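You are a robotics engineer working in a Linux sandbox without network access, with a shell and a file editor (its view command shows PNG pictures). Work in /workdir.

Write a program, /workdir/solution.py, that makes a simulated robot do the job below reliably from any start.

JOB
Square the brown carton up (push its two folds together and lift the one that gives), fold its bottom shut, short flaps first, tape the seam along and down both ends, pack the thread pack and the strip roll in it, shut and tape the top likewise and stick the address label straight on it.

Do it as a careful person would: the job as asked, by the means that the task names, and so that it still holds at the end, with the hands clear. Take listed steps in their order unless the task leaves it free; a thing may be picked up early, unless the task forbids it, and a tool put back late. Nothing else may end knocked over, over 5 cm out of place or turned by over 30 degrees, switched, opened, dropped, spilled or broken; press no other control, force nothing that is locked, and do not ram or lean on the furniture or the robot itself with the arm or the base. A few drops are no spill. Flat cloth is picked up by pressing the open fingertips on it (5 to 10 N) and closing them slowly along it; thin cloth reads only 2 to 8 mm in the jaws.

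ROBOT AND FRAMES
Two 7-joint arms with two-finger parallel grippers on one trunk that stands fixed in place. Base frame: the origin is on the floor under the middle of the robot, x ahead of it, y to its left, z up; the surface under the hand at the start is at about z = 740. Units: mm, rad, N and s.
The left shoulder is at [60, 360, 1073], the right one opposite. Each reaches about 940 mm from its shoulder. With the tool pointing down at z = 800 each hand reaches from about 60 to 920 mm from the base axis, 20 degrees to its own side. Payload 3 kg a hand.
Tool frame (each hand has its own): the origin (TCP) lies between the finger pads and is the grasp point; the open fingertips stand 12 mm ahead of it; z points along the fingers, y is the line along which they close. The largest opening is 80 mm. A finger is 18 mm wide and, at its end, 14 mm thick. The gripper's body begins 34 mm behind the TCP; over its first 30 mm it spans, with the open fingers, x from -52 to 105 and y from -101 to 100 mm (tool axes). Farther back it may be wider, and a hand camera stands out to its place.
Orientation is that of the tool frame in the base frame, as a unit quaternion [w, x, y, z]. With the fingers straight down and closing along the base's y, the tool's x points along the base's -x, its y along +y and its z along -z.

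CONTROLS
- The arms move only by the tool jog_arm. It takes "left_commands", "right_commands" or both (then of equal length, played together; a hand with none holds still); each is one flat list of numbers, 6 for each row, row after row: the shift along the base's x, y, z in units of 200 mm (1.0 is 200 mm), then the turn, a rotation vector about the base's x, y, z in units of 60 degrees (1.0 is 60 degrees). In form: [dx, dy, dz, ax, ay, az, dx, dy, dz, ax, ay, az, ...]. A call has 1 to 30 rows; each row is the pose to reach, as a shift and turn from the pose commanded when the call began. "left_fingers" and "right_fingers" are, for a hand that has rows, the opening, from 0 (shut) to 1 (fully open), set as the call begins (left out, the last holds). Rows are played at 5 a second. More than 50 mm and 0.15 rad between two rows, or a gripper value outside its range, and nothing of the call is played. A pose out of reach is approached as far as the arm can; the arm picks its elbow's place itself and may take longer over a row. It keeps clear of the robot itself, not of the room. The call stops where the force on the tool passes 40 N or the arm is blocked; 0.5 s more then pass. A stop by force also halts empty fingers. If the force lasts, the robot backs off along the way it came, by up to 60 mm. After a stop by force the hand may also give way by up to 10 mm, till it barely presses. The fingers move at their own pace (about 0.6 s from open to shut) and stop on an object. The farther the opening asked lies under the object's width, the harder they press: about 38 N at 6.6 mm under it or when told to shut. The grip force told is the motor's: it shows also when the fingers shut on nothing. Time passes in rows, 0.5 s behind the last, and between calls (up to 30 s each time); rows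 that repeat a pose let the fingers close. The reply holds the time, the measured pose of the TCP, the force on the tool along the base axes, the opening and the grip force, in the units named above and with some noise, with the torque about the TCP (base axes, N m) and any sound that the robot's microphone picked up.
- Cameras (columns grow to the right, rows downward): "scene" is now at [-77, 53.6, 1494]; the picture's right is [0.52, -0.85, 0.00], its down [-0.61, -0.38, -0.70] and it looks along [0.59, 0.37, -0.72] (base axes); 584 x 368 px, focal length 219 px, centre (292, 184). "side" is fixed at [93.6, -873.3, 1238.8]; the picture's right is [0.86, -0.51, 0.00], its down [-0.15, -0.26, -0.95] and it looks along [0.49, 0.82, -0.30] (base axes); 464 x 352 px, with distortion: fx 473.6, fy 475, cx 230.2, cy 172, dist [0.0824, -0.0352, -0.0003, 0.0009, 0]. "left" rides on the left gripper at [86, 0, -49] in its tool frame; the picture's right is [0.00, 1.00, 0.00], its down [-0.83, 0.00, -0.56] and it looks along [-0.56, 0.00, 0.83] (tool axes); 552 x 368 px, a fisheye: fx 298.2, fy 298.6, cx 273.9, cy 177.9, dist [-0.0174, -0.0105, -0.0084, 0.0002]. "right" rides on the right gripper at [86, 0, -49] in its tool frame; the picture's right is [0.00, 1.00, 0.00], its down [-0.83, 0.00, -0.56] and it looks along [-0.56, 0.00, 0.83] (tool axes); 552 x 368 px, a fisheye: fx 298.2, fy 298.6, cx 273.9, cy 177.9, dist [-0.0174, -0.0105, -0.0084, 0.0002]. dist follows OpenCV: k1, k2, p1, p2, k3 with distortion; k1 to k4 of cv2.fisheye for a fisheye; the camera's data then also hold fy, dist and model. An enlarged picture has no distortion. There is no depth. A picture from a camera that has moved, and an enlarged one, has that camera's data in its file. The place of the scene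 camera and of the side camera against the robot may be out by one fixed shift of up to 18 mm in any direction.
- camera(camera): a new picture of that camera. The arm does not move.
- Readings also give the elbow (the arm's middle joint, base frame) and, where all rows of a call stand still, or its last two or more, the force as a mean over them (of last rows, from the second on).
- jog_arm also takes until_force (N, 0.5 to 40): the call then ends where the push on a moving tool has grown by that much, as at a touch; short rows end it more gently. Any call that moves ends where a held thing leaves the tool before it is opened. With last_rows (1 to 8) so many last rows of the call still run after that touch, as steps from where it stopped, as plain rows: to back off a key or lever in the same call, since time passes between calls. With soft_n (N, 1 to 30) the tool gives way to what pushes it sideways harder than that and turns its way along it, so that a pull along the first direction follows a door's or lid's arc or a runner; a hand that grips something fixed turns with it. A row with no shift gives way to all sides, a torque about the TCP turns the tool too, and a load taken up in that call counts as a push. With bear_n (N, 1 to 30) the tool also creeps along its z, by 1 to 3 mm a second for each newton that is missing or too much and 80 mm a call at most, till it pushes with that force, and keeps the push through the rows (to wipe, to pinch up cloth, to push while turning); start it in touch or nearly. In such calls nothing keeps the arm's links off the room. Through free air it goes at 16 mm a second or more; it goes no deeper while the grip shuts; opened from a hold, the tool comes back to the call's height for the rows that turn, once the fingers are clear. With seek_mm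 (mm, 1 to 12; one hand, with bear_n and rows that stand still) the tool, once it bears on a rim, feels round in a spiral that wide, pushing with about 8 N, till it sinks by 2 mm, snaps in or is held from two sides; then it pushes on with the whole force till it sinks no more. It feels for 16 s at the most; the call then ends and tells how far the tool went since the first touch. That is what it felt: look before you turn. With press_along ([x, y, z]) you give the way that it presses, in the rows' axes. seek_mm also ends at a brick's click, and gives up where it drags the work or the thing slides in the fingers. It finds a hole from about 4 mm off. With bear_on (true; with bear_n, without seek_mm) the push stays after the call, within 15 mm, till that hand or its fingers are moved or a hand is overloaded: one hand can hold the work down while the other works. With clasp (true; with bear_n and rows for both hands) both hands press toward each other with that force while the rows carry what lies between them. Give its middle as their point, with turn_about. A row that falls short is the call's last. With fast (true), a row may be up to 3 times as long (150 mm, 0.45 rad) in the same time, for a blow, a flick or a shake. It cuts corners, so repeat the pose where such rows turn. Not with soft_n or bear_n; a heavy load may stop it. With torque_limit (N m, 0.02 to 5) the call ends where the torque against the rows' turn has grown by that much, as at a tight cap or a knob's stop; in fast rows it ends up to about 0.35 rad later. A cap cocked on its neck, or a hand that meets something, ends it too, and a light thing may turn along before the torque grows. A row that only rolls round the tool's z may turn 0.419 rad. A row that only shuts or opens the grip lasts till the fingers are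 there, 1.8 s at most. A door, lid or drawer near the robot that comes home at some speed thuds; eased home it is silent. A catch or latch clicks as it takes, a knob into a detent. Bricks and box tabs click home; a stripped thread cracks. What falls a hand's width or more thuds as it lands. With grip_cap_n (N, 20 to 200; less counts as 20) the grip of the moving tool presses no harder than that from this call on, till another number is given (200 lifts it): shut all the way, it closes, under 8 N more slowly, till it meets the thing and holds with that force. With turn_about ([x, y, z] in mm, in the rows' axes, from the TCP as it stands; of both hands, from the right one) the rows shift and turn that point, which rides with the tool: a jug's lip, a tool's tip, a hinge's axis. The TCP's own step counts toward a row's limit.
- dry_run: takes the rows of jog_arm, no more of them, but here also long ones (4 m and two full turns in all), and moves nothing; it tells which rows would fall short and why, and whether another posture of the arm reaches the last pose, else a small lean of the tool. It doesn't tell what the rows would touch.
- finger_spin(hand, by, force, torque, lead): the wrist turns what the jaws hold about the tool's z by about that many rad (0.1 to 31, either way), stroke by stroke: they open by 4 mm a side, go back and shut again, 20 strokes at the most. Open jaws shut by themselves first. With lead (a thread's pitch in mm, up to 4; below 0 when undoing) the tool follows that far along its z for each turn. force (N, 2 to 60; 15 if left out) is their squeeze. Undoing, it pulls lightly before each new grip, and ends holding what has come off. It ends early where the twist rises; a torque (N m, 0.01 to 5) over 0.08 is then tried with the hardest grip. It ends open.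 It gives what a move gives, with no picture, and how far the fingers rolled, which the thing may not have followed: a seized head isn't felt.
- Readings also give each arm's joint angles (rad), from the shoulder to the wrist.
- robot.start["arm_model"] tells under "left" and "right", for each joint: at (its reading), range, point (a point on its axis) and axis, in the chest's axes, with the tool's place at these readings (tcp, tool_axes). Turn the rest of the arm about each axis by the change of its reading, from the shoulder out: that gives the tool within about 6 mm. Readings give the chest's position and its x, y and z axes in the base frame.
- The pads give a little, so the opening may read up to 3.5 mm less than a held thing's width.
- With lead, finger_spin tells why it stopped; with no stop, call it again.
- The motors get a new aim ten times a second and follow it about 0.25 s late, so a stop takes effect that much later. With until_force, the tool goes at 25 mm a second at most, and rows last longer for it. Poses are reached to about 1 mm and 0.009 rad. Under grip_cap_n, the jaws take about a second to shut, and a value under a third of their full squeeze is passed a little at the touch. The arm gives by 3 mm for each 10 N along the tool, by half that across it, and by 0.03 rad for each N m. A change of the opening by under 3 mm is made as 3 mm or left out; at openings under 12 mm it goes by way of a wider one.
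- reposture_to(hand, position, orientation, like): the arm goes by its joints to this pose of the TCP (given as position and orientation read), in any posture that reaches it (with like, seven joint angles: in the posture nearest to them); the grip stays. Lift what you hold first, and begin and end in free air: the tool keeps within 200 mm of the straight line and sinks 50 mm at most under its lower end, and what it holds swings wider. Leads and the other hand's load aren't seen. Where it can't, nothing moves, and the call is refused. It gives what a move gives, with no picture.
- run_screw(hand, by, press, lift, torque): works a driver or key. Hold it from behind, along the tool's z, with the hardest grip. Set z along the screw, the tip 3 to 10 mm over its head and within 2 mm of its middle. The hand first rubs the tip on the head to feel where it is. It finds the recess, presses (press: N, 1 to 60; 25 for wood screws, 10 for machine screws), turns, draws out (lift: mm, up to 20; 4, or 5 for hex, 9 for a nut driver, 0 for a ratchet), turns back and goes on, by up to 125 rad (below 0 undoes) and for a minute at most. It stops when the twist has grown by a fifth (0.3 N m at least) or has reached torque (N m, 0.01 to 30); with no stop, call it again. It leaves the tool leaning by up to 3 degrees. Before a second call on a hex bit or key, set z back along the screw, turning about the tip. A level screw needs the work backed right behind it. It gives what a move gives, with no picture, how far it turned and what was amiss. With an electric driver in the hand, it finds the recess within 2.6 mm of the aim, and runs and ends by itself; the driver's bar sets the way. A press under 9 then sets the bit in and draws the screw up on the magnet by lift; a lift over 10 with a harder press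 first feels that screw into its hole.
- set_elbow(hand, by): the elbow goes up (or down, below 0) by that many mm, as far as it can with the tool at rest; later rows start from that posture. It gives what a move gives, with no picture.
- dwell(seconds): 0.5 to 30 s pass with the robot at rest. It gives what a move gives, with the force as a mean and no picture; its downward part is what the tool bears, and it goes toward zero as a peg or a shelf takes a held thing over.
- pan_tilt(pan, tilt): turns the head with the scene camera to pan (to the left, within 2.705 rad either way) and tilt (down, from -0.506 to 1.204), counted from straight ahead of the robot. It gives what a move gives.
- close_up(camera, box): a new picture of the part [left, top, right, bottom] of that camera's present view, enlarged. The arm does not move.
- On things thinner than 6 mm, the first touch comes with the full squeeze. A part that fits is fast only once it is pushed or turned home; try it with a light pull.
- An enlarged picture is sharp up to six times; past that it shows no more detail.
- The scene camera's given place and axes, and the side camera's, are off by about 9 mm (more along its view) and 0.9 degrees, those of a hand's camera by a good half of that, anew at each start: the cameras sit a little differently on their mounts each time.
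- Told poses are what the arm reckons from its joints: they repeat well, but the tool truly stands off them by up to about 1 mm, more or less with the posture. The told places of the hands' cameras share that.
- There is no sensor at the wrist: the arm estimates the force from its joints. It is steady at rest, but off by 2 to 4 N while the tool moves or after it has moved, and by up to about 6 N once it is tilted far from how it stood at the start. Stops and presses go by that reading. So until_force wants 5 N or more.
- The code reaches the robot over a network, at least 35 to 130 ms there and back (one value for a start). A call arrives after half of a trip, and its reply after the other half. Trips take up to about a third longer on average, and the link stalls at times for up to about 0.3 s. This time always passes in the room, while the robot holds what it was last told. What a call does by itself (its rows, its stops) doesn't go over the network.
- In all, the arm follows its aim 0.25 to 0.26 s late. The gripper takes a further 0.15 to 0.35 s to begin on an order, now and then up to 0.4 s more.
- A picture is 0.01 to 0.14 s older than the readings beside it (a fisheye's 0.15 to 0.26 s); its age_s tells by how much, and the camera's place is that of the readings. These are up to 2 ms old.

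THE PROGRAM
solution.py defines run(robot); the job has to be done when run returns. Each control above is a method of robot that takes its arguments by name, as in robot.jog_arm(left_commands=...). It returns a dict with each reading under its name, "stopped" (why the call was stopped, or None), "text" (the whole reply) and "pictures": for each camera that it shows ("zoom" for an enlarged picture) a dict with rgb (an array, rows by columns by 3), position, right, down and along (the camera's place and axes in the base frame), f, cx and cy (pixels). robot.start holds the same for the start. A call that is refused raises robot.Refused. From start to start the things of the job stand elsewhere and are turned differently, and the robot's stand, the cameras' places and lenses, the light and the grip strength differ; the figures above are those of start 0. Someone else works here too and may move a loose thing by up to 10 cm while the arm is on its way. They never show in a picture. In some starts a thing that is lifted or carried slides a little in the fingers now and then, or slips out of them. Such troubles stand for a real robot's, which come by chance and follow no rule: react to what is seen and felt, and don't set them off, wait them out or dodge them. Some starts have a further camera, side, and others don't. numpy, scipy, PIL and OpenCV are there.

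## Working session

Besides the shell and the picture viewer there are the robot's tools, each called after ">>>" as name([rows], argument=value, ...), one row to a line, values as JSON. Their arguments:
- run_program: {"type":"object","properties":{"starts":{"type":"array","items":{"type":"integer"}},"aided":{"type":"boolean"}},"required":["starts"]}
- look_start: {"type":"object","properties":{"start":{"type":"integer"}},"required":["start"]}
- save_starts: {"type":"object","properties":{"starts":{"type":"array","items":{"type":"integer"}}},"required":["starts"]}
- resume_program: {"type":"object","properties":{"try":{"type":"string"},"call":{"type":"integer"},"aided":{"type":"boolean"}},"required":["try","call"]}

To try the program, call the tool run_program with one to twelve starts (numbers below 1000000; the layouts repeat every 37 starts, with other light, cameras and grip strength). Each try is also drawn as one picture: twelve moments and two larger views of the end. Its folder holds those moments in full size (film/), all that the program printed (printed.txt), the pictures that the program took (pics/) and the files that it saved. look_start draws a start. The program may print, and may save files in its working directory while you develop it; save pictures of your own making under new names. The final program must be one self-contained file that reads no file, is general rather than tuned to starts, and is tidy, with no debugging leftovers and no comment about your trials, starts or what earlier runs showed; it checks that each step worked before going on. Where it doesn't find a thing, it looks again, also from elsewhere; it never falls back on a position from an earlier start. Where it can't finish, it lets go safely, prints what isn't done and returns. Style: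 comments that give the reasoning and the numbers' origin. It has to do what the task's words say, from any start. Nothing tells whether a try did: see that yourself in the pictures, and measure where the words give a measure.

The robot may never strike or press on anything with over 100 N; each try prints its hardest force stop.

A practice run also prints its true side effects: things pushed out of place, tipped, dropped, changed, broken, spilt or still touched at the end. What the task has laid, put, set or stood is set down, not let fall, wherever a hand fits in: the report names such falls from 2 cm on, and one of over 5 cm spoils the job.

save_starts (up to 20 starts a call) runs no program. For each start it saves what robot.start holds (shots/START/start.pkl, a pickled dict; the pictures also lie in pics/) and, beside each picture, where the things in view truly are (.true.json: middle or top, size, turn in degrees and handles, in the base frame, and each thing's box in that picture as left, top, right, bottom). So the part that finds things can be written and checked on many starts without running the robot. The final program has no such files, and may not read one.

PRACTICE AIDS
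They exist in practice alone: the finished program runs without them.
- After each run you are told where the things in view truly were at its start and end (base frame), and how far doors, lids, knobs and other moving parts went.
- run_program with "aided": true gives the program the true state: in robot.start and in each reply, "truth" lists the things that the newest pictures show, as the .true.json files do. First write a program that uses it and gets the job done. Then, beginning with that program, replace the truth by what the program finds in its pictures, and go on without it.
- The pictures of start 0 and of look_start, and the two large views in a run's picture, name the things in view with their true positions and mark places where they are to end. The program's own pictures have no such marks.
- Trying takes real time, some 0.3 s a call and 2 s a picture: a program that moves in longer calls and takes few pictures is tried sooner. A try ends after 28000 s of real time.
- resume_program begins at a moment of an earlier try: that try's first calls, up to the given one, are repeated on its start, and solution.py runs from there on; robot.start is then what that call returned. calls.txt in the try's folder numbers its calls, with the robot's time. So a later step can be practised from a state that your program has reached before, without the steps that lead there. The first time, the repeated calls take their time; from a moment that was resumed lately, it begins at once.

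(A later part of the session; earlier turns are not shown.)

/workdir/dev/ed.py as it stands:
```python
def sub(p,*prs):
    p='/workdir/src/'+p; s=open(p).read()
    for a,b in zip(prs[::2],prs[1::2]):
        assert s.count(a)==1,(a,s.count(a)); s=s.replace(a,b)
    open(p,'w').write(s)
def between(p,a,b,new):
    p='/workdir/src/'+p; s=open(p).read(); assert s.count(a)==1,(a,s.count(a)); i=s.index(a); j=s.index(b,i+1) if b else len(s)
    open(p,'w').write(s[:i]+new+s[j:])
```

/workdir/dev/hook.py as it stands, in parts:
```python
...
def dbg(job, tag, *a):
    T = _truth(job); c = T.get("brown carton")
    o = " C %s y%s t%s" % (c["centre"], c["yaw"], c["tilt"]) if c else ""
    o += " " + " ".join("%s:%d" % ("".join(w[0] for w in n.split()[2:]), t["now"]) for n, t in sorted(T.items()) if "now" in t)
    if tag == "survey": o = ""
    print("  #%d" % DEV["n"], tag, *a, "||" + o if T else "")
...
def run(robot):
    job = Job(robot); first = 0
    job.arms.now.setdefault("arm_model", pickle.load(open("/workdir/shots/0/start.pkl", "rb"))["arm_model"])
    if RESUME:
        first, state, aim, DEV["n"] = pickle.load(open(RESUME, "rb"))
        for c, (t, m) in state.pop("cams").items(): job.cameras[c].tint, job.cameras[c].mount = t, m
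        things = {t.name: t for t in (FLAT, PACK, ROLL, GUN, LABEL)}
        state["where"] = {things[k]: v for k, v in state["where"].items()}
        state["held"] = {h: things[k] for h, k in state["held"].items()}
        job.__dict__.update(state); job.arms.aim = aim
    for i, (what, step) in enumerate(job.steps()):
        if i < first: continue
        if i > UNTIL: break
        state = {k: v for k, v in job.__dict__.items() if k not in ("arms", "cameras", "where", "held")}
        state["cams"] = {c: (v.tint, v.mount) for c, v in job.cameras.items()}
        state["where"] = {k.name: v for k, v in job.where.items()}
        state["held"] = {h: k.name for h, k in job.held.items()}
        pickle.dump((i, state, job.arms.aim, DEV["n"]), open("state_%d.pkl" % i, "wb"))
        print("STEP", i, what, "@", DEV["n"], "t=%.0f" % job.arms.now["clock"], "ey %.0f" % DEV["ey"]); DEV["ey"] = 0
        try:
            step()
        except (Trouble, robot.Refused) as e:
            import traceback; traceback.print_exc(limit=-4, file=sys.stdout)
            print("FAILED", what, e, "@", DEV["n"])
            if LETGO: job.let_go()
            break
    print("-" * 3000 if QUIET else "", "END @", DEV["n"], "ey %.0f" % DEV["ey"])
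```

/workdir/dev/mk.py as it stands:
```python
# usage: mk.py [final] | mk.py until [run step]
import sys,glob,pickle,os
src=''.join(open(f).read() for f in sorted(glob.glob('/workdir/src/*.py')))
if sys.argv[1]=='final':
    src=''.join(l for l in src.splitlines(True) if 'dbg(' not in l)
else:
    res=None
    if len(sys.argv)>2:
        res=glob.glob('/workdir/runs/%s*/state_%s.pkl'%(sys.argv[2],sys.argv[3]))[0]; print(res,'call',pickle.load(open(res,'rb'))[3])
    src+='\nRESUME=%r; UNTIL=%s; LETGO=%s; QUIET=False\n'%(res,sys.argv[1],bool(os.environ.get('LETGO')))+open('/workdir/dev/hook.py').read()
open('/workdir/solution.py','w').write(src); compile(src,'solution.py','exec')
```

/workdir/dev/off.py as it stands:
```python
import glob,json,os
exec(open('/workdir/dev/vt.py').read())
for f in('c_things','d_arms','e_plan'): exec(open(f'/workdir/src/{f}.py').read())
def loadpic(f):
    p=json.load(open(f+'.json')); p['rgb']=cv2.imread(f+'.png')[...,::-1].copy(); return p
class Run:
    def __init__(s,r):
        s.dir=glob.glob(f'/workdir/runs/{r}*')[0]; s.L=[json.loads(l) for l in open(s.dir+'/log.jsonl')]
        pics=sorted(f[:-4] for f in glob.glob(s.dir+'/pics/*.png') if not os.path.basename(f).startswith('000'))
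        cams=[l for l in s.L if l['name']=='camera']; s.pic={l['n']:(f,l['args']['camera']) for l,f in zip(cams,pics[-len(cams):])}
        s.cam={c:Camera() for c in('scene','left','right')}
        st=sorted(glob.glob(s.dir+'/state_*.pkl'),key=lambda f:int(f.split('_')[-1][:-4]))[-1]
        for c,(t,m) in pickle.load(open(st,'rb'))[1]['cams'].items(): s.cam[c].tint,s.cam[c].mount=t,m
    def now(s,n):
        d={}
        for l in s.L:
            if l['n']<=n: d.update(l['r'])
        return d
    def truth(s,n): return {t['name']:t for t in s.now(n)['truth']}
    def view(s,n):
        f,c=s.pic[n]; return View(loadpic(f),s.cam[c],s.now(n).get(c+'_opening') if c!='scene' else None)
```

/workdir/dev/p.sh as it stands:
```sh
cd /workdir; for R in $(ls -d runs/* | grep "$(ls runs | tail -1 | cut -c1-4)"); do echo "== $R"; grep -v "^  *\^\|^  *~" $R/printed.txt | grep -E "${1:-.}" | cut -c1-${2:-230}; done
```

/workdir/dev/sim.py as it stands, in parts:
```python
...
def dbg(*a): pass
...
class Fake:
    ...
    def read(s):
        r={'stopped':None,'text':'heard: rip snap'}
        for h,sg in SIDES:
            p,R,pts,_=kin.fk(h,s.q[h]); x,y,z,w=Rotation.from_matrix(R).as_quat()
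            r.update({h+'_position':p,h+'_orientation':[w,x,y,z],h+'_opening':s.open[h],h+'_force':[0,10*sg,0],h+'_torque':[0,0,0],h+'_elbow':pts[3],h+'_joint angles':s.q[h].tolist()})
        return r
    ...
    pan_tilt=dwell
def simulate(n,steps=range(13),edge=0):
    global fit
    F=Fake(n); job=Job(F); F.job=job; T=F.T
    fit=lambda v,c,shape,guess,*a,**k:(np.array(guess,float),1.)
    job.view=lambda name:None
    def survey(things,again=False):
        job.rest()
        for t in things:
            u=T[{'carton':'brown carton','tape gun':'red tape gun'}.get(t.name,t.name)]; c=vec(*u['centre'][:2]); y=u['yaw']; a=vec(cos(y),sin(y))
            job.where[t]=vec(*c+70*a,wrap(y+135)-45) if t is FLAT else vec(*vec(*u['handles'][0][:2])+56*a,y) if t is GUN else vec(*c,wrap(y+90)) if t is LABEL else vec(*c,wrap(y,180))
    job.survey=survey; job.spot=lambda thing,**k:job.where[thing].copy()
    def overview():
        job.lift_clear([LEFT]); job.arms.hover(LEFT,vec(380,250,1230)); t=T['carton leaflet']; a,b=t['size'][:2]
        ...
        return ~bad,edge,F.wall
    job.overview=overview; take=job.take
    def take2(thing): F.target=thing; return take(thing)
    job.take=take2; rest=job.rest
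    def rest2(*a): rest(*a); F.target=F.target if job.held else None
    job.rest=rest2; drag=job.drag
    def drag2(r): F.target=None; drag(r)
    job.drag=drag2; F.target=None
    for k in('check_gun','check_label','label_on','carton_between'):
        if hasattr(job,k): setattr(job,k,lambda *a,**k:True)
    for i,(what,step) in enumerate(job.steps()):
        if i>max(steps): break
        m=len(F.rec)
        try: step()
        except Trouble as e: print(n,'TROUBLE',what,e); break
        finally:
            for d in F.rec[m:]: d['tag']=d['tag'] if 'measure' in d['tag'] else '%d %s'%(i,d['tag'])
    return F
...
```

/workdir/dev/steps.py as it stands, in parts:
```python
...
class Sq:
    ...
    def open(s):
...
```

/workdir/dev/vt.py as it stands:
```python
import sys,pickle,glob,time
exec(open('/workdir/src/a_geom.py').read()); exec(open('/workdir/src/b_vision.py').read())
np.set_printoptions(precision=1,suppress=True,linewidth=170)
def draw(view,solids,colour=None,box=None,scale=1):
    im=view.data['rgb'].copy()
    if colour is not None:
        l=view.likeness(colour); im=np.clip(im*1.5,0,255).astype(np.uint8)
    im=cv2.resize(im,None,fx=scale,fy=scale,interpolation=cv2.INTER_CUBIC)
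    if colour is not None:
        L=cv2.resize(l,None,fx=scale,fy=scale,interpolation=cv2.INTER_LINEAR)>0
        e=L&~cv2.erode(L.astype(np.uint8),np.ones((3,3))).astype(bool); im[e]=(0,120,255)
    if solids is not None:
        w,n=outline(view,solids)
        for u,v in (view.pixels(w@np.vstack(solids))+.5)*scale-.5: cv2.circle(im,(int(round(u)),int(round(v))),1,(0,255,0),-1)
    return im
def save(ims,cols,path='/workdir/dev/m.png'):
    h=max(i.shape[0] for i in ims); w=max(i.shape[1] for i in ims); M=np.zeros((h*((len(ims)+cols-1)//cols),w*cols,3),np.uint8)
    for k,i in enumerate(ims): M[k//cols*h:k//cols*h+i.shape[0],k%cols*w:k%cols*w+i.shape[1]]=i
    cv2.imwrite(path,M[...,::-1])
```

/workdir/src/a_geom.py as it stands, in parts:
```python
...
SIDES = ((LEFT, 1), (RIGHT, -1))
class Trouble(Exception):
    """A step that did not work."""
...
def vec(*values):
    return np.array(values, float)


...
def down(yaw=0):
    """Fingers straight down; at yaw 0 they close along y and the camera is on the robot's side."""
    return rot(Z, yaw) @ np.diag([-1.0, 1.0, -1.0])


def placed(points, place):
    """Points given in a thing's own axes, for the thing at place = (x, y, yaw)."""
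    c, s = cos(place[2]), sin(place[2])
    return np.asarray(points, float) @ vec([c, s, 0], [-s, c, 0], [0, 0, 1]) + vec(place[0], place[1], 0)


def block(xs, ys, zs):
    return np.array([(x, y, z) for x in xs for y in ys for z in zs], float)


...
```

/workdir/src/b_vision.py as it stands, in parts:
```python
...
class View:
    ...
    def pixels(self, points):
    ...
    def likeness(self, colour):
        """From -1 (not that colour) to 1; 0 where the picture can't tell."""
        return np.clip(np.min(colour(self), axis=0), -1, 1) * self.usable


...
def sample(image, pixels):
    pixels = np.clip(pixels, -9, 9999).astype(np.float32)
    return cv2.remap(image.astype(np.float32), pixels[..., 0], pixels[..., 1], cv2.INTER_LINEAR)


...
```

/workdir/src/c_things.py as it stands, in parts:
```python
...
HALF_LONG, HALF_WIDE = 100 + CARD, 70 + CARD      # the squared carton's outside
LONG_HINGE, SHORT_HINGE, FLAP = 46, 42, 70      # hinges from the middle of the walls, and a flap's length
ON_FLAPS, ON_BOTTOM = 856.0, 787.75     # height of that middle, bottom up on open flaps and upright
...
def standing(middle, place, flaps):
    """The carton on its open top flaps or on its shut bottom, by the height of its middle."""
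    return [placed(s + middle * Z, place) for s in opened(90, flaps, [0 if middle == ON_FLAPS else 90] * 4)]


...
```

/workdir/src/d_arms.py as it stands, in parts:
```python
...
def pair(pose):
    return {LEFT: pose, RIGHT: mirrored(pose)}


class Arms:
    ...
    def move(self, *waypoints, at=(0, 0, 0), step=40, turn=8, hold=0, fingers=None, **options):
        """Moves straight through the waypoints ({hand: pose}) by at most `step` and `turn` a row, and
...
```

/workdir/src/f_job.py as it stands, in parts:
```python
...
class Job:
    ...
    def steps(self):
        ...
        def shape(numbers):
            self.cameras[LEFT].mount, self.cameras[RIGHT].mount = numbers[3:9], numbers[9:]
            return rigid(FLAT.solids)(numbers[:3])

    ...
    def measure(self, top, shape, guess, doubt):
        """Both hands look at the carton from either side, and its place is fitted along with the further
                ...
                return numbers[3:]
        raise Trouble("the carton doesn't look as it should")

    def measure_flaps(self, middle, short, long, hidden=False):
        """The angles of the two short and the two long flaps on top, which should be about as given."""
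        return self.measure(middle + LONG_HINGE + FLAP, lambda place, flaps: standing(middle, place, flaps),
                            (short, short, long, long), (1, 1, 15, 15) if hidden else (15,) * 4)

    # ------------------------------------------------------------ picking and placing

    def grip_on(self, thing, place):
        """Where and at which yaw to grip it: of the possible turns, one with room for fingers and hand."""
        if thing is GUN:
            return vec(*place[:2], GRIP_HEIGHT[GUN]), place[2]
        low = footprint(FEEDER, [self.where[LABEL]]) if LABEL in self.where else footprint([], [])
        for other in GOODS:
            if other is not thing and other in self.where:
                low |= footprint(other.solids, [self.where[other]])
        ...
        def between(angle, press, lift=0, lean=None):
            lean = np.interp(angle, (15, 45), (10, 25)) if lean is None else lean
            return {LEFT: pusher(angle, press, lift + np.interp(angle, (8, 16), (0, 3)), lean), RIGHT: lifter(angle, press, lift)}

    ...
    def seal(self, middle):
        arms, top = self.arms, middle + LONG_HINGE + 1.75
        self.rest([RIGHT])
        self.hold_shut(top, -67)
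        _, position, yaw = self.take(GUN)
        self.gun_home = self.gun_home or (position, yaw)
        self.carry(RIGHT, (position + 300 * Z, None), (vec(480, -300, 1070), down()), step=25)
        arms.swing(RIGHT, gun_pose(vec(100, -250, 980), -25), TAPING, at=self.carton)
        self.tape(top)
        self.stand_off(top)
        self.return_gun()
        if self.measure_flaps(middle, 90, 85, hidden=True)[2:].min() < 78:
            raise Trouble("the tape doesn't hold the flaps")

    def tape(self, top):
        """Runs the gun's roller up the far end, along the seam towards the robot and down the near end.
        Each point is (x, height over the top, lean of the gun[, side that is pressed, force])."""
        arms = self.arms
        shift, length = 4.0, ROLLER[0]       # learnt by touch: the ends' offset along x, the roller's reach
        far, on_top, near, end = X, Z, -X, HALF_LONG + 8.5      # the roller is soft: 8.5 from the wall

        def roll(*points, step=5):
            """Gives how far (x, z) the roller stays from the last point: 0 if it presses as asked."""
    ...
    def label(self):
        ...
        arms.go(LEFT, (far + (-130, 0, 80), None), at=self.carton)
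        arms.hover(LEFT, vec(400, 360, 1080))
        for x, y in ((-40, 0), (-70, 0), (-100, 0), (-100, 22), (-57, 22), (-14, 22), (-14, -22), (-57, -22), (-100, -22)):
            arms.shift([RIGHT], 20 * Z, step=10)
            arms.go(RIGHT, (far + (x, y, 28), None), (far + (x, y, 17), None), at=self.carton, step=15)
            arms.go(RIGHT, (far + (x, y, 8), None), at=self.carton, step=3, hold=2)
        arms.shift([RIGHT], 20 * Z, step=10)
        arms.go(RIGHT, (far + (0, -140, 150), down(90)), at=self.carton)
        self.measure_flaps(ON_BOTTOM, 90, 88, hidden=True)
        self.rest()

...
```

View /workdir/dev/m.png

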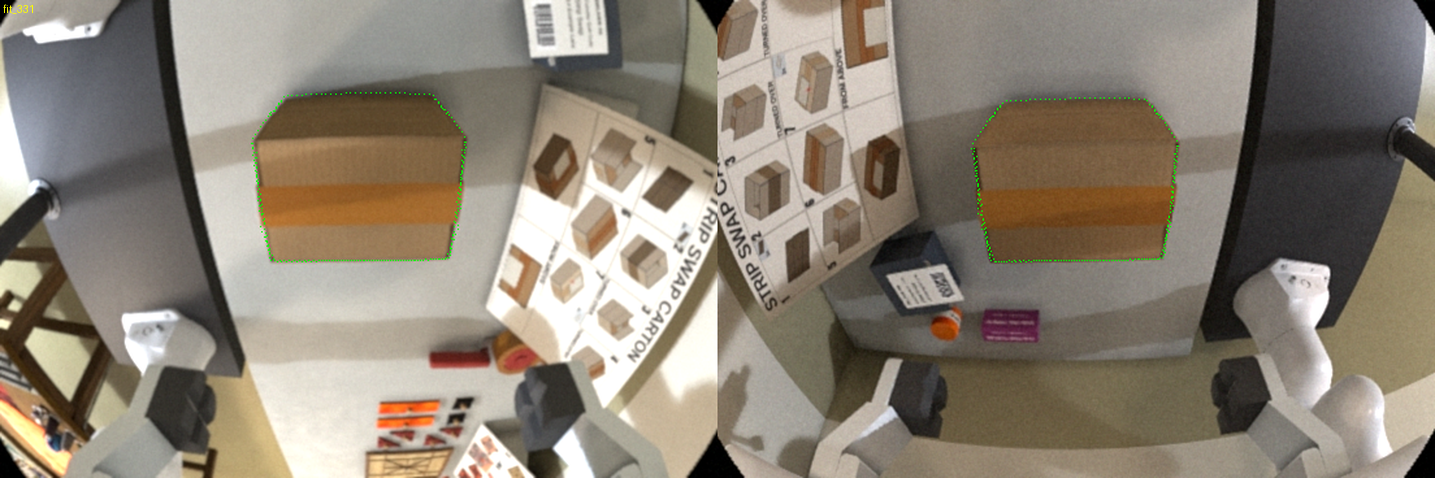

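```bash
cd /workdir; python3 - <<'E'
exec(open('dev/ed.py').read())
sub('f_job.py','''        if self.measure_flaps(middle, 90, 85, hidden=True)[2:].min() < 78:
            raise Trouble("the tape doesn't hold the flaps")
''','''        self.measure_shut(middle)
        if not self.taped(top):
            raise Trouble("the tape doesn't hold the flaps")

    def taped(self, top):
        """Looks from two opposite corners: the seam and both ends must be yellower than the card beside them."""
        self.arms.move(pair((vec(0, 130, top + 170), down(-90))), at=self.carton - (0, 0, 55))
        shares = []
        for hand, side in SIDES:
            view = self.view(hand)
            for line in (block(side * np.arange(0, 96, 5), (0,), (top,)), block((side * HALF_LONG,), (0,), top - np.arange(8, 33, 3))):
                middle, *beside = (sample(view.red - view.blue, view.pixels(placed(line + y * Y, self.carton))[None])
                                   for y in (0, -45, 45))
                shares.append(np.mean(middle - np.mean(beside, axis=0) > 0.2))     # 0.5 with tape
                dbg(self, "tape", (100 * (middle - np.mean(beside, axis=0))).astype(int))
        self.arms.move(pair((vec(0, 150, top + 200), down(-90))), at=(*self.carton[:2], 0))
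        return min(shares) > 0.7
''','''    # ------------------------------------------------------------ picking and placing
''','''    def measure_shut(self, middle):
        self.measure(middle + LONG_HINGE + FLAP, lambda place, _: standing(middle, place, [90] * 4), (), ())

    # ------------------------------------------------------------ picking and placing
''','self.measure_flaps(ON_BOTTOM, 90, 88, hidden=True)','self.measure_shut(ON_BOTTOM)')
E
sed -i "s/'carton_between')/'carton_between')/; s/    job.view=lambda name:None/    job.view=lambda name:Blind()/" dev/sim.py
python3 - <<'E'
s=open('/workdir/dev/sim.py').read()
s=s.replace("def simulate(","class Blind:\n    red=blue=light=np.zeros((9,9),'f')\n    def pixels(s,p): return np.zeros(p.shape[:-1]+(2,))\n    def likeness(s,c): return s.red\ndef simulate(",1)
s=s.replace("    for i,(what,step) in enumerate(job.steps()):","    def yes(f): return lambda *a,**k:(f(*a,**k),True)[1]\n    for k in('taped','labelled'):\n        if hasattr(job,k): setattr(job,k,yes(getattr(job,k)))\n    for i,(what,step) in enumerate(job.steps()):",1)
open('/workdir/dev/sim.py','w').write(s)
E
OMP_NUM_THREADS=1 python3 dev/sim.py 12 15 27 0 2>&1 | tail; python3 dev/mk.py 12 068 5
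```

```text
0 clear/set_down lgap 5.00 address label #55 starts [27, 15] 2 [ 0.5   0.77 -0.16  1.72  0.18  0.67  0.25]
5 tape/roll rmarg 0.05 4 #190 starts [15] 1 [ 1.1  -0.34  0.1   2.98  2.72  1.12 -0.85]
11 seal/tape rgap -3.38 leaflet #323 starts [15] 1 [ 0.64  0.84 -0.34  1.66  2.04  1.5   1.25]
11 tape/roll rgap -9.73 leaflet #324 starts [15] 1 [ 0.63  0.86 -0.33  1.64  2.04  1.5   1.31]
0 lay_out/find~ wall 6.74 elbow #3 starts [27] 1 [ 0.5  -0.3  -0.1   2.36  0.01  1.08  0.39]
0 lay_out/clear~ wall 4.29 elbow #27 starts [27] 1 [ 0.49 -0.32  0.02  2.18  0.09  1.28  0.47]
/workdir/runs/068_start15/state_5.pkl call 263
```

>>> resume_program(try="068_start15", call=263, aided=true)

```text
start 15: the program ran to its end; ended at 639 s after 73 calls; force stops 0; side effects: none; picture: runs/069_start15/film.png
truly, at the start (base frame, mm): brown carton middle [565.0, 38.0, 742.0], turned -90.0 degrees; thread pack middle [479.0, 334.0, 765.0], turned -77.0 degrees; brown carton inside top [525.0, 38.0, 813.0], turned -90.0 degrees; strip roll middle [562.0, 255.0, 765.0], turned -103.0 degrees; address label middle [686.0, 255.0, 815.0], turned -78.0 degrees; brown carton back bottom flap middle [483.0, -102.0, 751.0], turned to 0.0 degrees (shut 90.0, open 0.0); brown carton back wall middle [565.0, -102.0, 751.0], turned to 178.0 degrees (shut 90.0, open 0.0); brown carton right bottom flap middle [487.0, -132.0, 744.0], turned to -0.0 degrees (shut 90.0, open 0.0); brown carton right wall middle [565.0, -132.0, 744.0], turned to 2.0 degrees (shut 90.0, open 0.0); brown carton back top flap middle [646.0, -102.0, 751.0], turned to 0.0 degrees (shut 90.0, open 0.0); brown carton right top flap middle [642.0, -132.0, 744.0], turned to -0.0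 degrees (shut 90.0, open 0.0); brown carton front bottom flap middle [483.0, 38.0, 742.0], turned to 0.0 degrees (shut 90.0, open 0.0); carton leaflet middle [782.0, -50.0, 873.0], turned -92.0 degrees; brown carton left bottom flap middle [487.0, 68.0, 748.0], turned to 0.0 degrees (shut 90.0, open 0.0); brown carton left wall middle [565.0, 68.0, 748.0], turned to 2.0 degrees (shut 90.0, open 0.0); brown carton front top flap middle [646.0, 38.0, 742.0], turned to 0.0 degrees (shut 90.0, open 0.0)
truly, at the end (base frame, mm): brown carton middle [440.0, 130.0, 856.0], turned -179.0 degrees; thread pack middle [564.0, 396.0, 765.0], turned -1.0 degrees; brown carton inside top [440.0, 59.0, 896.0], turned -179.0 degrees; strip roll middle [693.0, 393.0, 765.0], turned -88.0 degrees; address label middle [686.0, 255.0, 815.0], turned -78.0 degrees; brown carton front bottom flap middle [440.0, 95.0, 902.0], turned to 90.5 degrees (shut 90.0, open 0.0); brown carton back bottom flap middle [438.0, 22.0, 902.0], turned to 90.6 degrees (shut 90.0, open 0.0); brown carton back wall middle [439.0, -13.0, 856.0], turned to 91.1 degrees (shut 90.0, open 0.0); brown carton left bottom flap middle [505.0, 60.0, 896.0], turned to 93.4 degrees (shut 90.0, open 0.0); brown carton right bottom flap middle [373.0, 57.0, 895.0], turned to 94.6 degrees (shut 90.0, open 0.0); brown carton right wall middle [337.0, 57.0, 856.0], turned to 88.9 degrees (shut 90.0, open 0.0); brown carton left wall middle [541.0, 59.0, 856.0], turned to 88.9 degrees (shut 90.0, open 0.0); brown carton front top flap middle [440.0, 130.0, 775.0], turned to 0.3 degrees (shut 90.0, open 0.0); brown carton back top flap middle [439.0, -13.0, 775.0], turned to 0.6 degrees (shut 90.0, open 0.0); brown carton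 left top flap middle [541.0, 59.0, 779.0], turned to 0.0 degrees (shut 90.0, open 0.0); brown carton right top flap middle [337.0, 58.0, 779.0], turned to -0.0 degrees (shut 90.0, open 0.0)
truly, parts that move: brown carton back bottom flap turns from 90 (shut) to 0 (open) degrees: 0 at the start, -0.1 to 90.6 on the way, 90.6 at the end; brown carton back wall turns from 90 (shut) to 0 (open) degrees: 178 at the start, 45.9 to 178 on the way, 91.1 at the end; brown carton right bottom flap turns from 90 (shut) to 0 (open) degrees: -0 at the start, -0 to 166.8 on the way, 94.6 at the end; brown carton right wall turns from 90 (shut) to 0 (open) degrees: 2 at the start, 2 to 134.1 on the way, 88.9 at the end; brown carton back top flap turns from 90 (shut) to 0 (open) degrees: 0 at the start, -0.2 to 1.3 on the way, 0.6 at the end; brown carton right top flap turns from 90 (shut) to 0 (open) degrees: -0 at the start, -0 to -0 on the way, -0 at the end; brown carton front bottom flap turns from 90 (shut) to 0 (open) degrees: 0 at the start, 0 to 90.7 on the way, 90.5 at the end; brown carton left bottom flap turns from 90 (shut) to 0 (open) degrees: 0 at the start, 0 to 165.7 on the way, 93.4 at the end
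 62) [-0.5  0.8 -0.3] shift -1.6 L 177.8 [-10.   -1.3  -2.6] 1.11 22.1 13 || C [442.0, 131.0, 856.0] y-179.0 t90 bbf:90 btf:0 bw:91 fbf:90 ftf:0 lbf:93 ltf:0 lw:88 rbf:94 rw:88
  #305 roll (-112.0, -26, 56) [ 0.8  0.2 -0.3] shift -2.1 L 177.8 [-7.  -2.  -3.1] 1.19 22.1 14 || C [442.0, 131.0, 856.0] y-179.0 t90 bbf:90 btf:0 bw:91 fbf:90 ftf:0 lbf:93 ltf:0 lw:88 rbf:94 rw:88
  #306 roll (-112.0, -52, 49) [ 0.8  0.6 -0.2] shift -1.6 L 177.8 [-7.1 -1.6 -3.1] 1.28 22.3 15 || C [442.0, 130.0, 856.0] y-179.0 t90 bbf:90 btf:0 bw:91 fbf:90 ftf:0 lbf:93 ltf:0 lw:88 rbf:94 rw:88
  #307 roll (-112.0, -52, 46) [ 0.6  0.5 -0.5] shift -1.2 L 177.8 [-4.7 -2.4 -4.2] 0.98 22.3 15 || C [442.0, 130.0, 856.0] y-179.0 t90 bbf:90 btf:0 bw:91 fbf:90 ftf:0 lbf:93 ltf:0 lw:88 rbf:94 rw:88
  #308 jog_arm heard: snap
  #308 roll (-112.0, -52, 42) [-0.1 -0.1 -0.5] shift -1.2 L 177.8 [-5.6 -3.2 -3.2] 0.98 22.3 15 || C [442.0, 130.0, 856.0] y-179.0 t90 bbf:90 btf:0 bw:91 fbf:90 ftf:0 lbf:93 ltf:0 lw:88 rbf:94 rw:88
  #309 roll (-137.0, -52, 42) [ 1.4 -0.4 -0. ] shift -1.2 L 177.8 [ 1.9 -2.3 -2.9] 0.26 22.3 15 || C [442.0, 130.0, 856.0] y-179.0 t90 bbf:90 btf:0 bw:91 fbf:90 ftf:0 lbf:93 ltf:0 lw:88 rbf:94 rw:88
  #330 measure [439.   58.1   0.5] share 0.83 || C [440.0, 130.0, 856.0] y-179.0 t90 bbf:90 btf:0 bw:91 fbf:90 ftf:0 lbf:93 ltf:0 lw:88 rbf:94 rtf:0 rw:88
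  #333 tape [[59 62 61 60 62 61 55 54 55 54 52 51 52 52 54 52 54 53 58 60]] || C [440.0, 130.0, 856.0] y-179.0 t90 bbf:90 btf:0 bw:91 fbf:90 ftf:0 lbf:93 ltf:0 lw:88 rbf:94 rtf:0 rw:88
  #333 tape [[31 24 16 10  6  5  5  9  8]] || C [440.0, 130.0, 856.0] y-179.0 t90 bbf:90 btf:0 bw:91 fbf:90 ftf:0 lbf:93 ltf:0 lw:88 rbf:94 rtf:0 rw:88
  #335 tape [[56 57 62 65 61 59 55 54 51 52 53 55 48 54 59 56 51 59 58 68]] || C [440.0, 130.0, 856.0] y-179.0 t90 bbf:90 btf:0 bw:91 fbf:90 ftf:0 lbf:93 ltf:0 lw:88 rbf:94 rtf:0 rw:88
  #335 tape [[23 13 13 14 15 15 16 18 20]] || C [440.0, 130.0, 856.0] y-179.0 t90 bbf:90 btf:0 bw:91 fbf:90 ftf:0 lbf:93 ltf:0 lw:88 rbf:94 rtf:0 rw:88
Traceback (most recent call last):
  File "solution.py", line 1406, in run
    step()
    ~~~~^^
  File "solution.py", line 607, in <lambda>
    ("tape the bottom", lambda: self.seal(ON_FLAPS)),
                                ~~~~~~~~~^^^^^^^^^^
  File "solution.py", line 1200, in seal
    raise Trouble("the tape doesn't hold the flaps")
<run_path>.Trouble: the tape doesn't hold the flaps
FAILED tape the bottom the tape doesn't hold the flaps @ 336
 END @ 336 ey 348
```

```bash
cd /workdir; cat > /tmp/a.py <<'E'
exec(open('/workdir/dev/off.py').read())
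R=Run('069'); C=vec(439,58.1,.5); top=903.75; ims=[]
for n,side in((333,1),(335,-1)):
    v=R.view(n); im=cv2.resize(v.data['rgb'],None,fx=4,fy=4,interpolation=cv2.INTER_CUBIC)
    for y in(0,-45,45):
        for u,w in v.pixels(placed(block((side * HALF_LONG,), (y,), top - np.arange(8, 60, 12)),C)): cv2.circle(im,(int(u*4+2),int(w*4+2)),2,(0,255,0),-1)
    ims.append(im[100:1000,600:1600])
cv2.imwrite('/workdir/dev/m.png',cv2.resize(np.hstack(ims),None,fx=.75,fy=.75)[...,::-1])
E
python3 /tmp/a.py
```

```text
(no output)
```

View /workdir/dev/m.png

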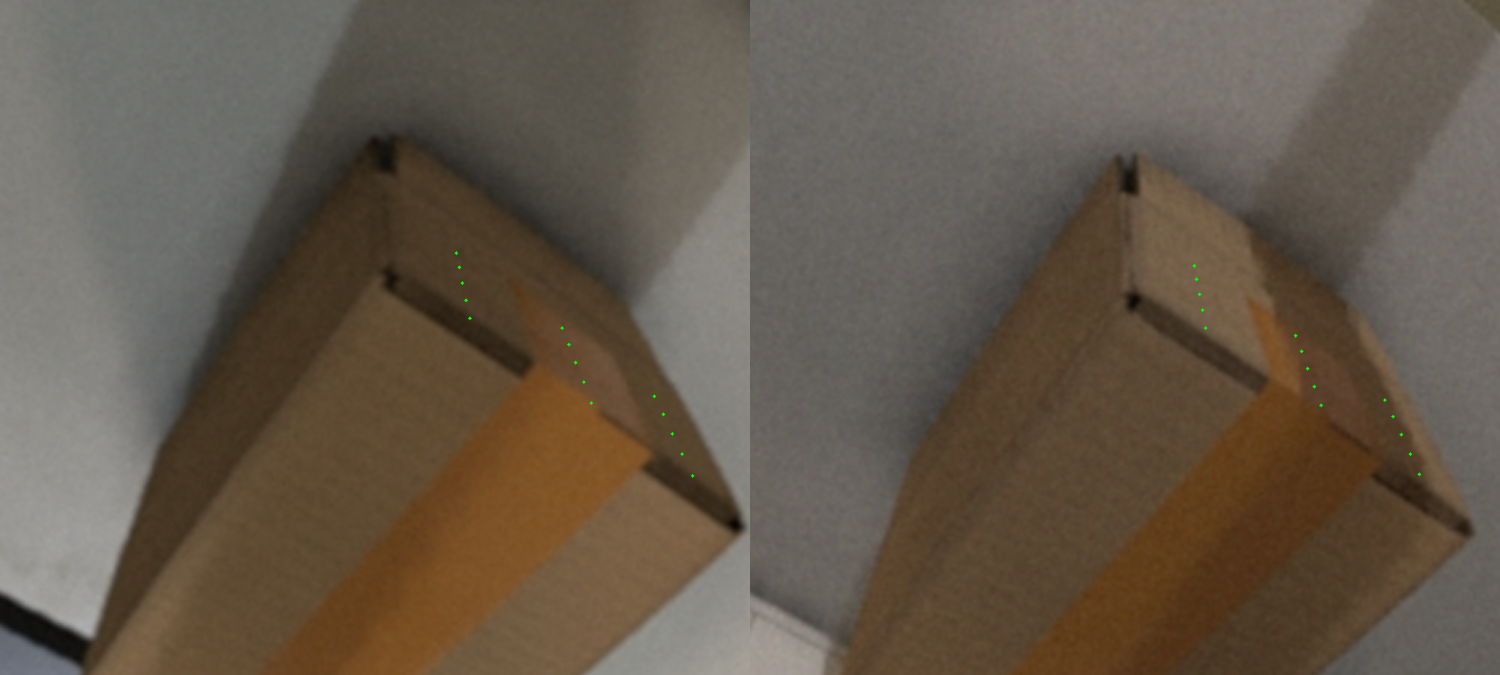

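```bash
cd /workdir; cat > /tmp/a.py <<'E'
exec(open('/workdir/dev/off.py').read())
R=Run('069'); C=vec(439,58.1,.5); top=903.75; ims=[]
for n,side in((333,1),(335,-1)):
    v=R.view(n)
    for line in (block(side * np.arange(0, 96, 10), (0,), (top,)), block((side * HALF_LONG,), (0,), top - np.arange(8, 70, 5))):
      for im in(v.red,):
        for y in(0,-45,45): print(n,y,(100*sample(im,v.pixels(placed(line+y*Y,C))[None])[0]).astype(int))
E
python3 /tmp/a.py
```

```text
333 0 [38 37 37 36 37 37 36 37 38 38]
333 -45 [16 17 17 16 17 17 19 19 18 18]
333 45 [19 21 19 19 20 20 20 19 20 21]
333 0 [35 30 26 27 28 28 28 27 27 26 27 27 23]
333 -45 [20 19 18 19 19 21 19 19 19 20 19 20 19]
333 45 [20 19 19 21 21 19 18 19 18 19 20 19 19]
335 0 [36 37 36 35 34 35 35 36 35 36]
335 -45 [17 15 16 15 15 15 14 16 15 16]
335 45 [21 18 18 19 19 18 19 18 20 18]
335 0 [27 26 26 26 30 29 26 27 26 26 25 24 22]
335 -45 [10 10 11 12 13 12 11 11 11 12 11 10 10]
335 45 [19 21 21 19 19 20 21 20 19 19 19 20 20]
```

```bash
cd /workdir; python3 - <<'E'
exec(open('dev/ed.py').read())
between('f_job.py','    def taped(self, top):','    def tape(self, top):','''    def taped(self, top):
        """Looks from two opposite corners: the seam and both ends must be redder than the card beside them."""
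        self.arms.move(pair((vec(0, 150, top + 140), down(-90))), at=self.carton - (0, 0, 58))
        shares = []
        for hand, side in SIDES:
            view = self.view(hand)
            for line in (block(side * np.arange(0, 96, 5), (0,), (top,)),
                         block((side * HALF_LONG,), (0,), top - np.arange(8, 41, 3))):
                middle, *beside = (sample(view.red, view.pixels(placed(line + y * Y, self.carton))[None]) for y in (0, -45, 45))
                shares.append(np.mean(middle - np.mean(beside, axis=0) > 0.05))     # tape adds 0.18, or 0.1 seen aslant
                dbg(self, "tape", (100 * (middle - np.mean(beside, axis=0))).astype(int))
        self.arms.move(pair((vec(0, 150, top + 200), down(-90))), at=(*self.carton[:2], 0))
        return min(shares) > 0.7

''')
s=open('dev/hook.py').read()
s=s.replace('''    if tag == "survey": o = ""''','''    if tag in ("survey", "tape"): o = ""
    if tag in ("roll", "hold"): o = o.split(" bbf")[0]''')
s=s.replace('print("-" * 3000 if QUIET else "", "END @"','print(" " * 3000 if QUIET else "", "END @"')
open('dev/hook.py','w').write(s)
E
sed -i 's/QUIET=False/QUIET=True/' dev/mk.py
OMP_NUM_THREADS=1 python3 dev/sim.py 12 15 27 0 2>&1 | tail; python3 dev/mk.py 12 068 5
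```

```text
0 clear/set_down lgap 5.00 address label #55 starts [27, 15] 2 [ 0.5   0.77 -0.16  1.72  0.18  0.67  0.25]
5 tape/roll rmarg 0.05 4 #190 starts [15] 1 [ 1.1  -0.34  0.1   2.98  2.72  1.12 -0.85]
11 seal/tape rgap -3.38 leaflet #323 starts [15] 1 [ 0.64  0.84 -0.34  1.66  2.04  1.5   1.25]
11 tape/roll rgap -9.73 leaflet #324 starts [15] 1 [ 0.63  0.86 -0.33  1.64  2.04  1.5   1.31]
0 lay_out/find~ wall 6.74 elbow #3 starts [27] 1 [ 0.5  -0.3  -0.1   2.36  0.01  1.08  0.39]
0 lay_out/clear~ wall 4.29 elbow #27 starts [27] 1 [ 0.49 -0.32  0.02  2.18  0.09  1.28  0.47]
/workdir/runs/068_start15/state_5.pkl call 263
```

>>> resume_program(try="068_start15", call=263, aided=true)

```text
start 15: the program ran to its end; ended at 1015 s after 246 calls; force stops 0; side effects: swap carton back bottom is still touched; swap gun is still touched; picture: runs/070_start15/film.png
truly, at the start (base frame, mm): brown carton middle [565.0, 38.0, 742.0], turned -90.0 degrees; thread pack middle [479.0, 334.0, 765.0], turned -77.0 degrees; brown carton inside top [525.0, 38.0, 813.0], turned -90.0 degrees; strip roll middle [562.0, 255.0, 765.0], turned -103.0 degrees; address label middle [686.0, 255.0, 815.0], turned -78.0 degrees; brown carton back bottom flap middle [483.0, -102.0, 751.0], turned to 0.0 degrees (shut 90.0, open 0.0); brown carton back wall middle [565.0, -102.0, 751.0], turned to 178.0 degrees (shut 90.0, open 0.0); brown carton right bottom flap middle [487.0, -132.0, 744.0], turned to -0.0 degrees (shut 90.0, open 0.0); brown carton right wall middle [565.0, -132.0, 744.0], turned to 2.0 degrees (shut 90.0, open 0.0); brown carton back top flap middle [646.0, -102.0, 751.0], turned to 0.0 degrees (shut 90.0, open 0.0); brown carton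 right top flap middle [642.0, -132.0, 744.0], turned to -0.0 degrees (shut 90.0, open 0.0); brown carton front bottom flap middle [483.0, 38.0, 742.0], turned to 0.0 degrees (shut 90.0, open 0.0); carton leaflet middle [782.0, -50.0, 873.0], turned -92.0 degrees; brown carton left bottom flap middle [487.0, 68.0, 748.0], turned to 0.0 degrees (shut 90.0, open 0.0); brown carton left wall middle [565.0, 68.0, 748.0], turned to 2.0 degrees (shut 90.0, open 0.0); brown carton front top flap middle [646.0, 38.0, 742.0], turned to 0.0 degrees (shut 90.0, open 0.0)
truly, at the end (base frame, mm): brown carton middle [204.0, 121.0, 787.0], turned 0.0 degrees; thread pack middle [246.0, 61.0, 772.0], turned 0.0 degrees; brown carton inside top [204.0, 49.0, 748.0], turned 0.0 degrees; address label middle [686.0, 255.0, 815.0], turned -78.0 degrees; red tape gun middle [264.0, 51.0, 941.0], turned 2.0 degrees; brown carton back top flap middle [207.0, 13.0, 833.0], turned to 89.9 degrees (shut 90.0, open 0.0); brown carton front top flap middle [204.0, 85.0, 833.0], turned to 89.9 degrees (shut 90.0, open 0.0); brown carton right top flap middle [272.0, 48.0, 829.0], turned to 89.7 degrees (shut 90.0, open 0.0); brown carton left top flap middle [140.0, 49.0, 829.0], turned to 89.7 degrees (shut 90.0, open 0.0); brown carton back wall middle [207.0, -23.0, 787.0], turned to 91.2 degrees (shut 90.0, open 0.0); brown carton right wall middle [308.0, 49.0, 787.0], turned to 88.8 degrees (shut 90.0, open 0.0); brown carton left wall middle [104.0, 48.0, 787.0], turned to 88.8 degrees (shut 90.0, open 0.0); brown carton right bottom flap middle [272.0, 48.0, 745.0], turned to 89.7 degrees (shut 90.0, open 0.0); brown carton back bottom flap middle [207.0, 13.0, 742.0], turned to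 90.0 degrees (shut 90.0, open 0.0); brown carton front bottom flap middle [204.0, 85.0, 742.0], turned to 90.0 degrees (shut 90.0, open 0.0); label feeder middle [711.0, 261.0, 777.0], turned -78.0 degrees
truly, parts that move: brown carton back bottom flap turns from 90 (shut) to 0 (open) degrees: 0 at the start, 0 to 90.6 on the way, 90 at the end; brown carton back wall turns from 90 (shut) to 0 (open) degrees: 178 at the start, 91.2 to 178 on the way, 91.2 at the end; brown carton right bottom flap turns from 90 (shut) to 0 (open) degrees: -0 at the start, -0 to 94.2 on the way, 89.7 at the end; brown carton right wall turns from 90 (shut) to 0 (open) degrees: 2 at the start, 2 to 88.8 on the way, 88.8 at the end; brown carton back top flap turns from 90 (shut) to 0 (open) degrees: 0 at the start, -97.9 to 90.3 on the way, 89.9 at the end; brown carton right top flap turns from 90 (shut) to 0 (open) degrees: -0 at the start, -0 to 113.1 on the way, 89.7 at the end; brown carton front bottom flap turns from 90 (shut) to 0 (open) degrees: 0 at the start, 0 to 90.6 on the way, 90 at the end; brown carton left bottom flap turns from 90 (shut) to 0 (open) degrees: 0 at the start, 0 to 95.3 on the way, 89.7 at the end
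                                                                                                                                                                                                                                                                                                                                                                                                                                                                                                                                                                                                                                                                                                                                                                                                                                                                                                                                                                                                                                                                                                                                                                                                                                                                                                                                                                                                                                                                                                                                                                                                                                                                                                                                                                                                                                                                                                                                                                                                                                                                                                                                                                                                                                                                                                                                                                                                                                                                                                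                                                                                   END @ 509 ey 347
```

```bash
cd /workdir; sed -i 's/QUIET=True/QUIET=False/' dev/mk.py; sh dev/p.sh | sed -n '26,$p' | sed 's/ bbf.* ftf/ ftf/' | cut -c1-170 | grep -v "^ *$"
```

```text
  #309 roll (-137.0, -52, 42) [0.4 0.  0.6] shift -1.8 L 177.8 [ 0.4 -2.8 -4.2] 0.38 22.1 15 || C [442.0, 131.0, 856.0] y-179.0 t90
  #330 measure [438.3  58.4   0.4] share 0.83 || C [439.0, 131.0, 856.0] y-179.0 t90 ftf:0 lbf:93 ltf:0 lw:88 rbf:94 rtf:0 rw:88
  #333 tape [[19 18 18 18 17 16 14 12 13 12 13 14 13 13 15 15 15 17 16 17]] ||
  #333 tape [[15 13 12 11  9 10 11 10 11 11  9]] ||
  #335 tape [[17 16 18 16 18 19 18 18 16 15 15 18 16 16 17 18 18 21 18 23]] ||
  #335 tape [[17 16 17 16 15 14 15 16 17 16 15]] ||
STEP 6 turn the carton upright @ 336 t=639 ey 348
  #341 clasp [ 2.  18.2  3.1] [ -0.7 -20.5   3. ] || C [440.0, 130.0, 856.0] y-179.0 t90 ftf:0 lbf:93 ltf:0 lw:88 rbf:94 rtf:0 rw:88
  #349 clasp [ 3.  17.9  4.4] [ -0.6 -20.7   3.7] || C [438.0, 133.0, 844.0] y-90.0 t91 ftf:0 lbf:92 ltf:0 lw:88 rbf:93 rtf:0 rw:88
  #362 measure [437.4  59.7   0.5   0.8   1.5  -1.    2.4] share 0.94 || C [437.0, 132.0, 787.0] y0.0 t90 ftf:0 lbf:92 ltf:0 lw:88 rbf:92 rtf:0 rw:88
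STEP 7 spread the top's long flaps @ 362 t=694 ey 371
  #376 measure [437.8  59.8   0.7   0.8   0.9 -53.1 -52.4] share 0.94 || C [436.0, 132.0, 787.0] y0.0 t90 ftf:-53 lbf:91 ltf:0 lw:88 rbf:92 rtf:0 rw:88
STEP 8 pack the thread pack @ 376 t=730 ey 370
  #382 spot thread pack [564.6 396.1  -0.1] share 0.99 err [0.6 0.1 0.9]
  #386 spot thread pack [562.7 396.5  -0.1] share 0.99 err [-1.3  0.5  0.9]
  #393 in [-0.1  2.   9.3] || C [436.0, 132.0, 787.0] y0.0 t90 ftf:-77 lbf:91 ltf:0 lw:88 rbf:92 rtf:0 rw:88
  #398 spot thread pack [477.6  73.2   1. ] share 0.79 err [-1.4 -0.8  0. ]
  #406 measure [438.7  62.2   1.4   0.9   1.  -52.9 -52.3] share 0.94 || C [436.0, 134.0, 787.0] y1.0 t90 ftf:-53 lbf:91 ltf:0 lw:88 rbf:90 rtf:0 rw:88
STEP 9 pack the strip roll @ 406 t=780 ey 370
  #412 spot strip roll [692.3 391.5   7.2] share 1.00 err [-0.7 -1.5  0. ]
  #416 spot strip roll [690.4 392.9  11.3] share 0.96 err [-2.6 -0.1  0. ]
  #423 in [1.1 3.9 9.8] || C [436.0, 134.0, 787.0] y1.0 t90 ftf:-55 lbf:91 ltf:0 lw:88 rbf:90 rtf:0 rw:88
  #428 spot strip roll [393.7  48.7   0.6] share 0.83 err [ 0.7 -0.3  0. ]
  #436 measure [437.2  60.3   2.3   1.    1.  -52.9 -52.4] share 0.94 || C [434.0, 132.0, 787.0] y1.0 t90 ftf:-53 lbf:90 ltf:0 lw:88 rbf:90 rtf:0 rw:88
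STEP 10 fold the top shut @ 436 t=832 ey 360
  #463 measure [436.4  59.1   2.7  90.   90.   47.   48.3] share 0.93 || C [433.0, 131.0, 787.0] y2.0 t90 ftf:47 lbf:89 ltf:87 rbf:89 rtf:87 rw:88
STEP 11 tape the top @ 463 t=910 ey 376
  #467 hold [-3.5  1.6 19.8] || C [433.0, 131.0, 787.0] y2.0 t90
  #471 spot tape gun [ 696.2 -389.1   -5. ] share 1.00 err [0.5 0.7 1. ]
  #475 spot tape gun [ 698.  -388.9   -5.1] share 0.95 err [2.3 1.  0.9]
  #483 roll (112.0, -52, -35) [-2.8 -0.1  3.1] shift 4.0 L 178.0 [ 2.2 -2.9 -3.3] -0.39 22.1 1 || C [433.0, 131.0, 787.0] y2.0 t90
  #484 roll (112.0, -52, -35) [-0.1  0.3  1.1] shift 1.2 L 178.0 [ 6.  -1.9 -3.9] -0.62 22.1 1 || C [433.0, 131.0, 787.0] y2.0 t90
  #485 jog_arm heard: snap, rip
  #485 roll (112.0, -28, -35) [-0.2  0.2  0.4] shift 1.1 L 178.0 [ 5.5 -2.1 -5.2] -0.94 22.1 2 || C [433.0, 131.0, 787.0] y2.0 t90
  #486 roll (112.0, -3, -35) [-0.5 -0.1  0.4] shift 1.0 L 178.0 [ 6.5 -1.4 -5. ] -1.13 22.1 3 || C [433.0, 131.0, 787.0] y2.0 t90
  #488 roll (97, 18, -15) [ 0.3 -0.1  0.4] shift 1.0 L 178.0 [ 0.1 -1.9 -4.1] 0.34 22.1 3 || C [433.0, 131.0, 787.0] y2.0 t90
  #489 roll (80, 12, -15) [16.9  0.8 -1.5] shift 1.0 L 178.0 [12.1 -1.4  6.4] -1.25 22.5 4 || C [433.0, 131.0, 787.0] y2.0 t90
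  #493 roll (55, 12, 5) [ 1.7  1.  -3.4] shift 1.0 L 178.0 [ 1.1 -2.6 -4.5] 0.29 22.1 4 || C [389.0, 128.0, 787.0] y1.0 t90
  #494 roll (10, 12, 12) [ 0.8  0.6 -3.2] shift 2.2 L 176.0 [ 0.8 -3.6 -3.1] 0.14 22.1 4 || C [346.0, 129.0, 787.0] y-1.0 t90
  #495 roll (-40, 12, 12) [ 0.3 -0.  -3.7] shift 3.3 L 174.0 [ 0.6 -3.3 -3. ] 0.11 22.1 4 || C [293.0, 125.0, 787.0] y0.0 t90
  #496 roll (-70, 12, 25) [-2.1 -0.4 -3.9] shift 4.6 L 171.8 [ 0.6 -3.1 -3. ] 0.02 22.1 4 || C [261.0, 123.0, 787.0] y1.0 t90
  #497 roll (-90, 12, 42) [-2.6  0.7 -4.1] shift 4.6 L 171.8 [ 1.7 -2.9 -2. ] -0.16 22.1 4 || C [246.0, 122.0, 787.0] y1.0 t90
  #500 hold [ 0.2 -1.6  0. ] || C [245.0, 122.0, 787.0] y1.0 t90
  #501 roll (-101, 12, 45) [-3.8 -1.2 -4. ] shift 4.6 L 171.8 [-0.1 -2.6 -3.4] 0.2 22.1 4 || C [235.0, 121.0, 787.0] y0.0 t90
  #502 roll (-122, -5, 62) [-1.2 -0.1 -1.4] shift 4.6 L 171.8 [ 0.1 -1.3 -3.7] 0.38 22.1 4 || C [204.0, 121.0, 787.0] y0.0 t90
  #503 jog_arm heard: snap
  #503 roll (-112.0, -6, 62) [4.4 0.5 3.5] shift 2.6 L 171.8 [-0.6 -1.5 -3.8] 0.41 22.1 4 || C [204.0, 121.0, 787.0] y0.0 t90
  #504 roll (-112.0, -6, 62) [4.6 0.3 3.2] shift 7.1 L 171.8 [-0.5 -2.1 -4.3] 0.27 22.1 4 || C [204.0, 121.0, 787.0] y0.0 t90
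  #505 roll (-112.0, -6, 62) [ 4.4 -0.   3.2] shift 11.6 L 171.8 [-0.6 -2.2 -4.3] 0.44 22.1 4 || C [204.0, 121.0, 787.0] y0.0 t90
  #506 roll (-112.0, -6, 62) [4.7 0.5 2.9] shift 16.0 L 171.8 [-0.9 -3.6 -3.9] 0.26 22.1 4 || C [204.0, 121.0, 787.0] y0.0 t90
  #507 roll (-112.0, -6, 62) [4.9 0.3 3.2] shift 20.8 L 171.8 [ 0.2 -2.5 -4. ] 0.16 22.1 4 || C [204.0, 121.0, 787.0] y0.0 t90
  #508 roll (-112.0, -6, 62) [4.4 0.2 3. ] shift 25.7 L 171.8 [-0.6 -2.5 -3.4] 0.11 22.1 4 || C [204.0, 121.0, 787.0] y0.0 t90
  #509 roll (-112.0, -6, 62) [4.5 0.1 4. ] shift 30.1 L 171.8 [-0.8 -2.4 -4.3] 0.41 22.1 4 || C [204.0, 121.0, 787.0] y0.0 t90
Traceback (most recent call last):
  File "solution.py", line 613, in <lambda>
    ("tape the top", lambda: self.seal(ON_BOTTOM)),
  File "solution.py", line 1195, in seal
    self.tape(top)
  File "solution.py", line 1263, in tape
    lean_on((-end, -6, 62, 6 * near))
  File "solution.py", line 1239, in lean_on
    raise Trouble("the roller doesn't find the carton's end")
<run_path>.Trouble: the roller doesn't find the carton's end
FAILED tape the top the roller doesn't find the carton's end @ 509
```

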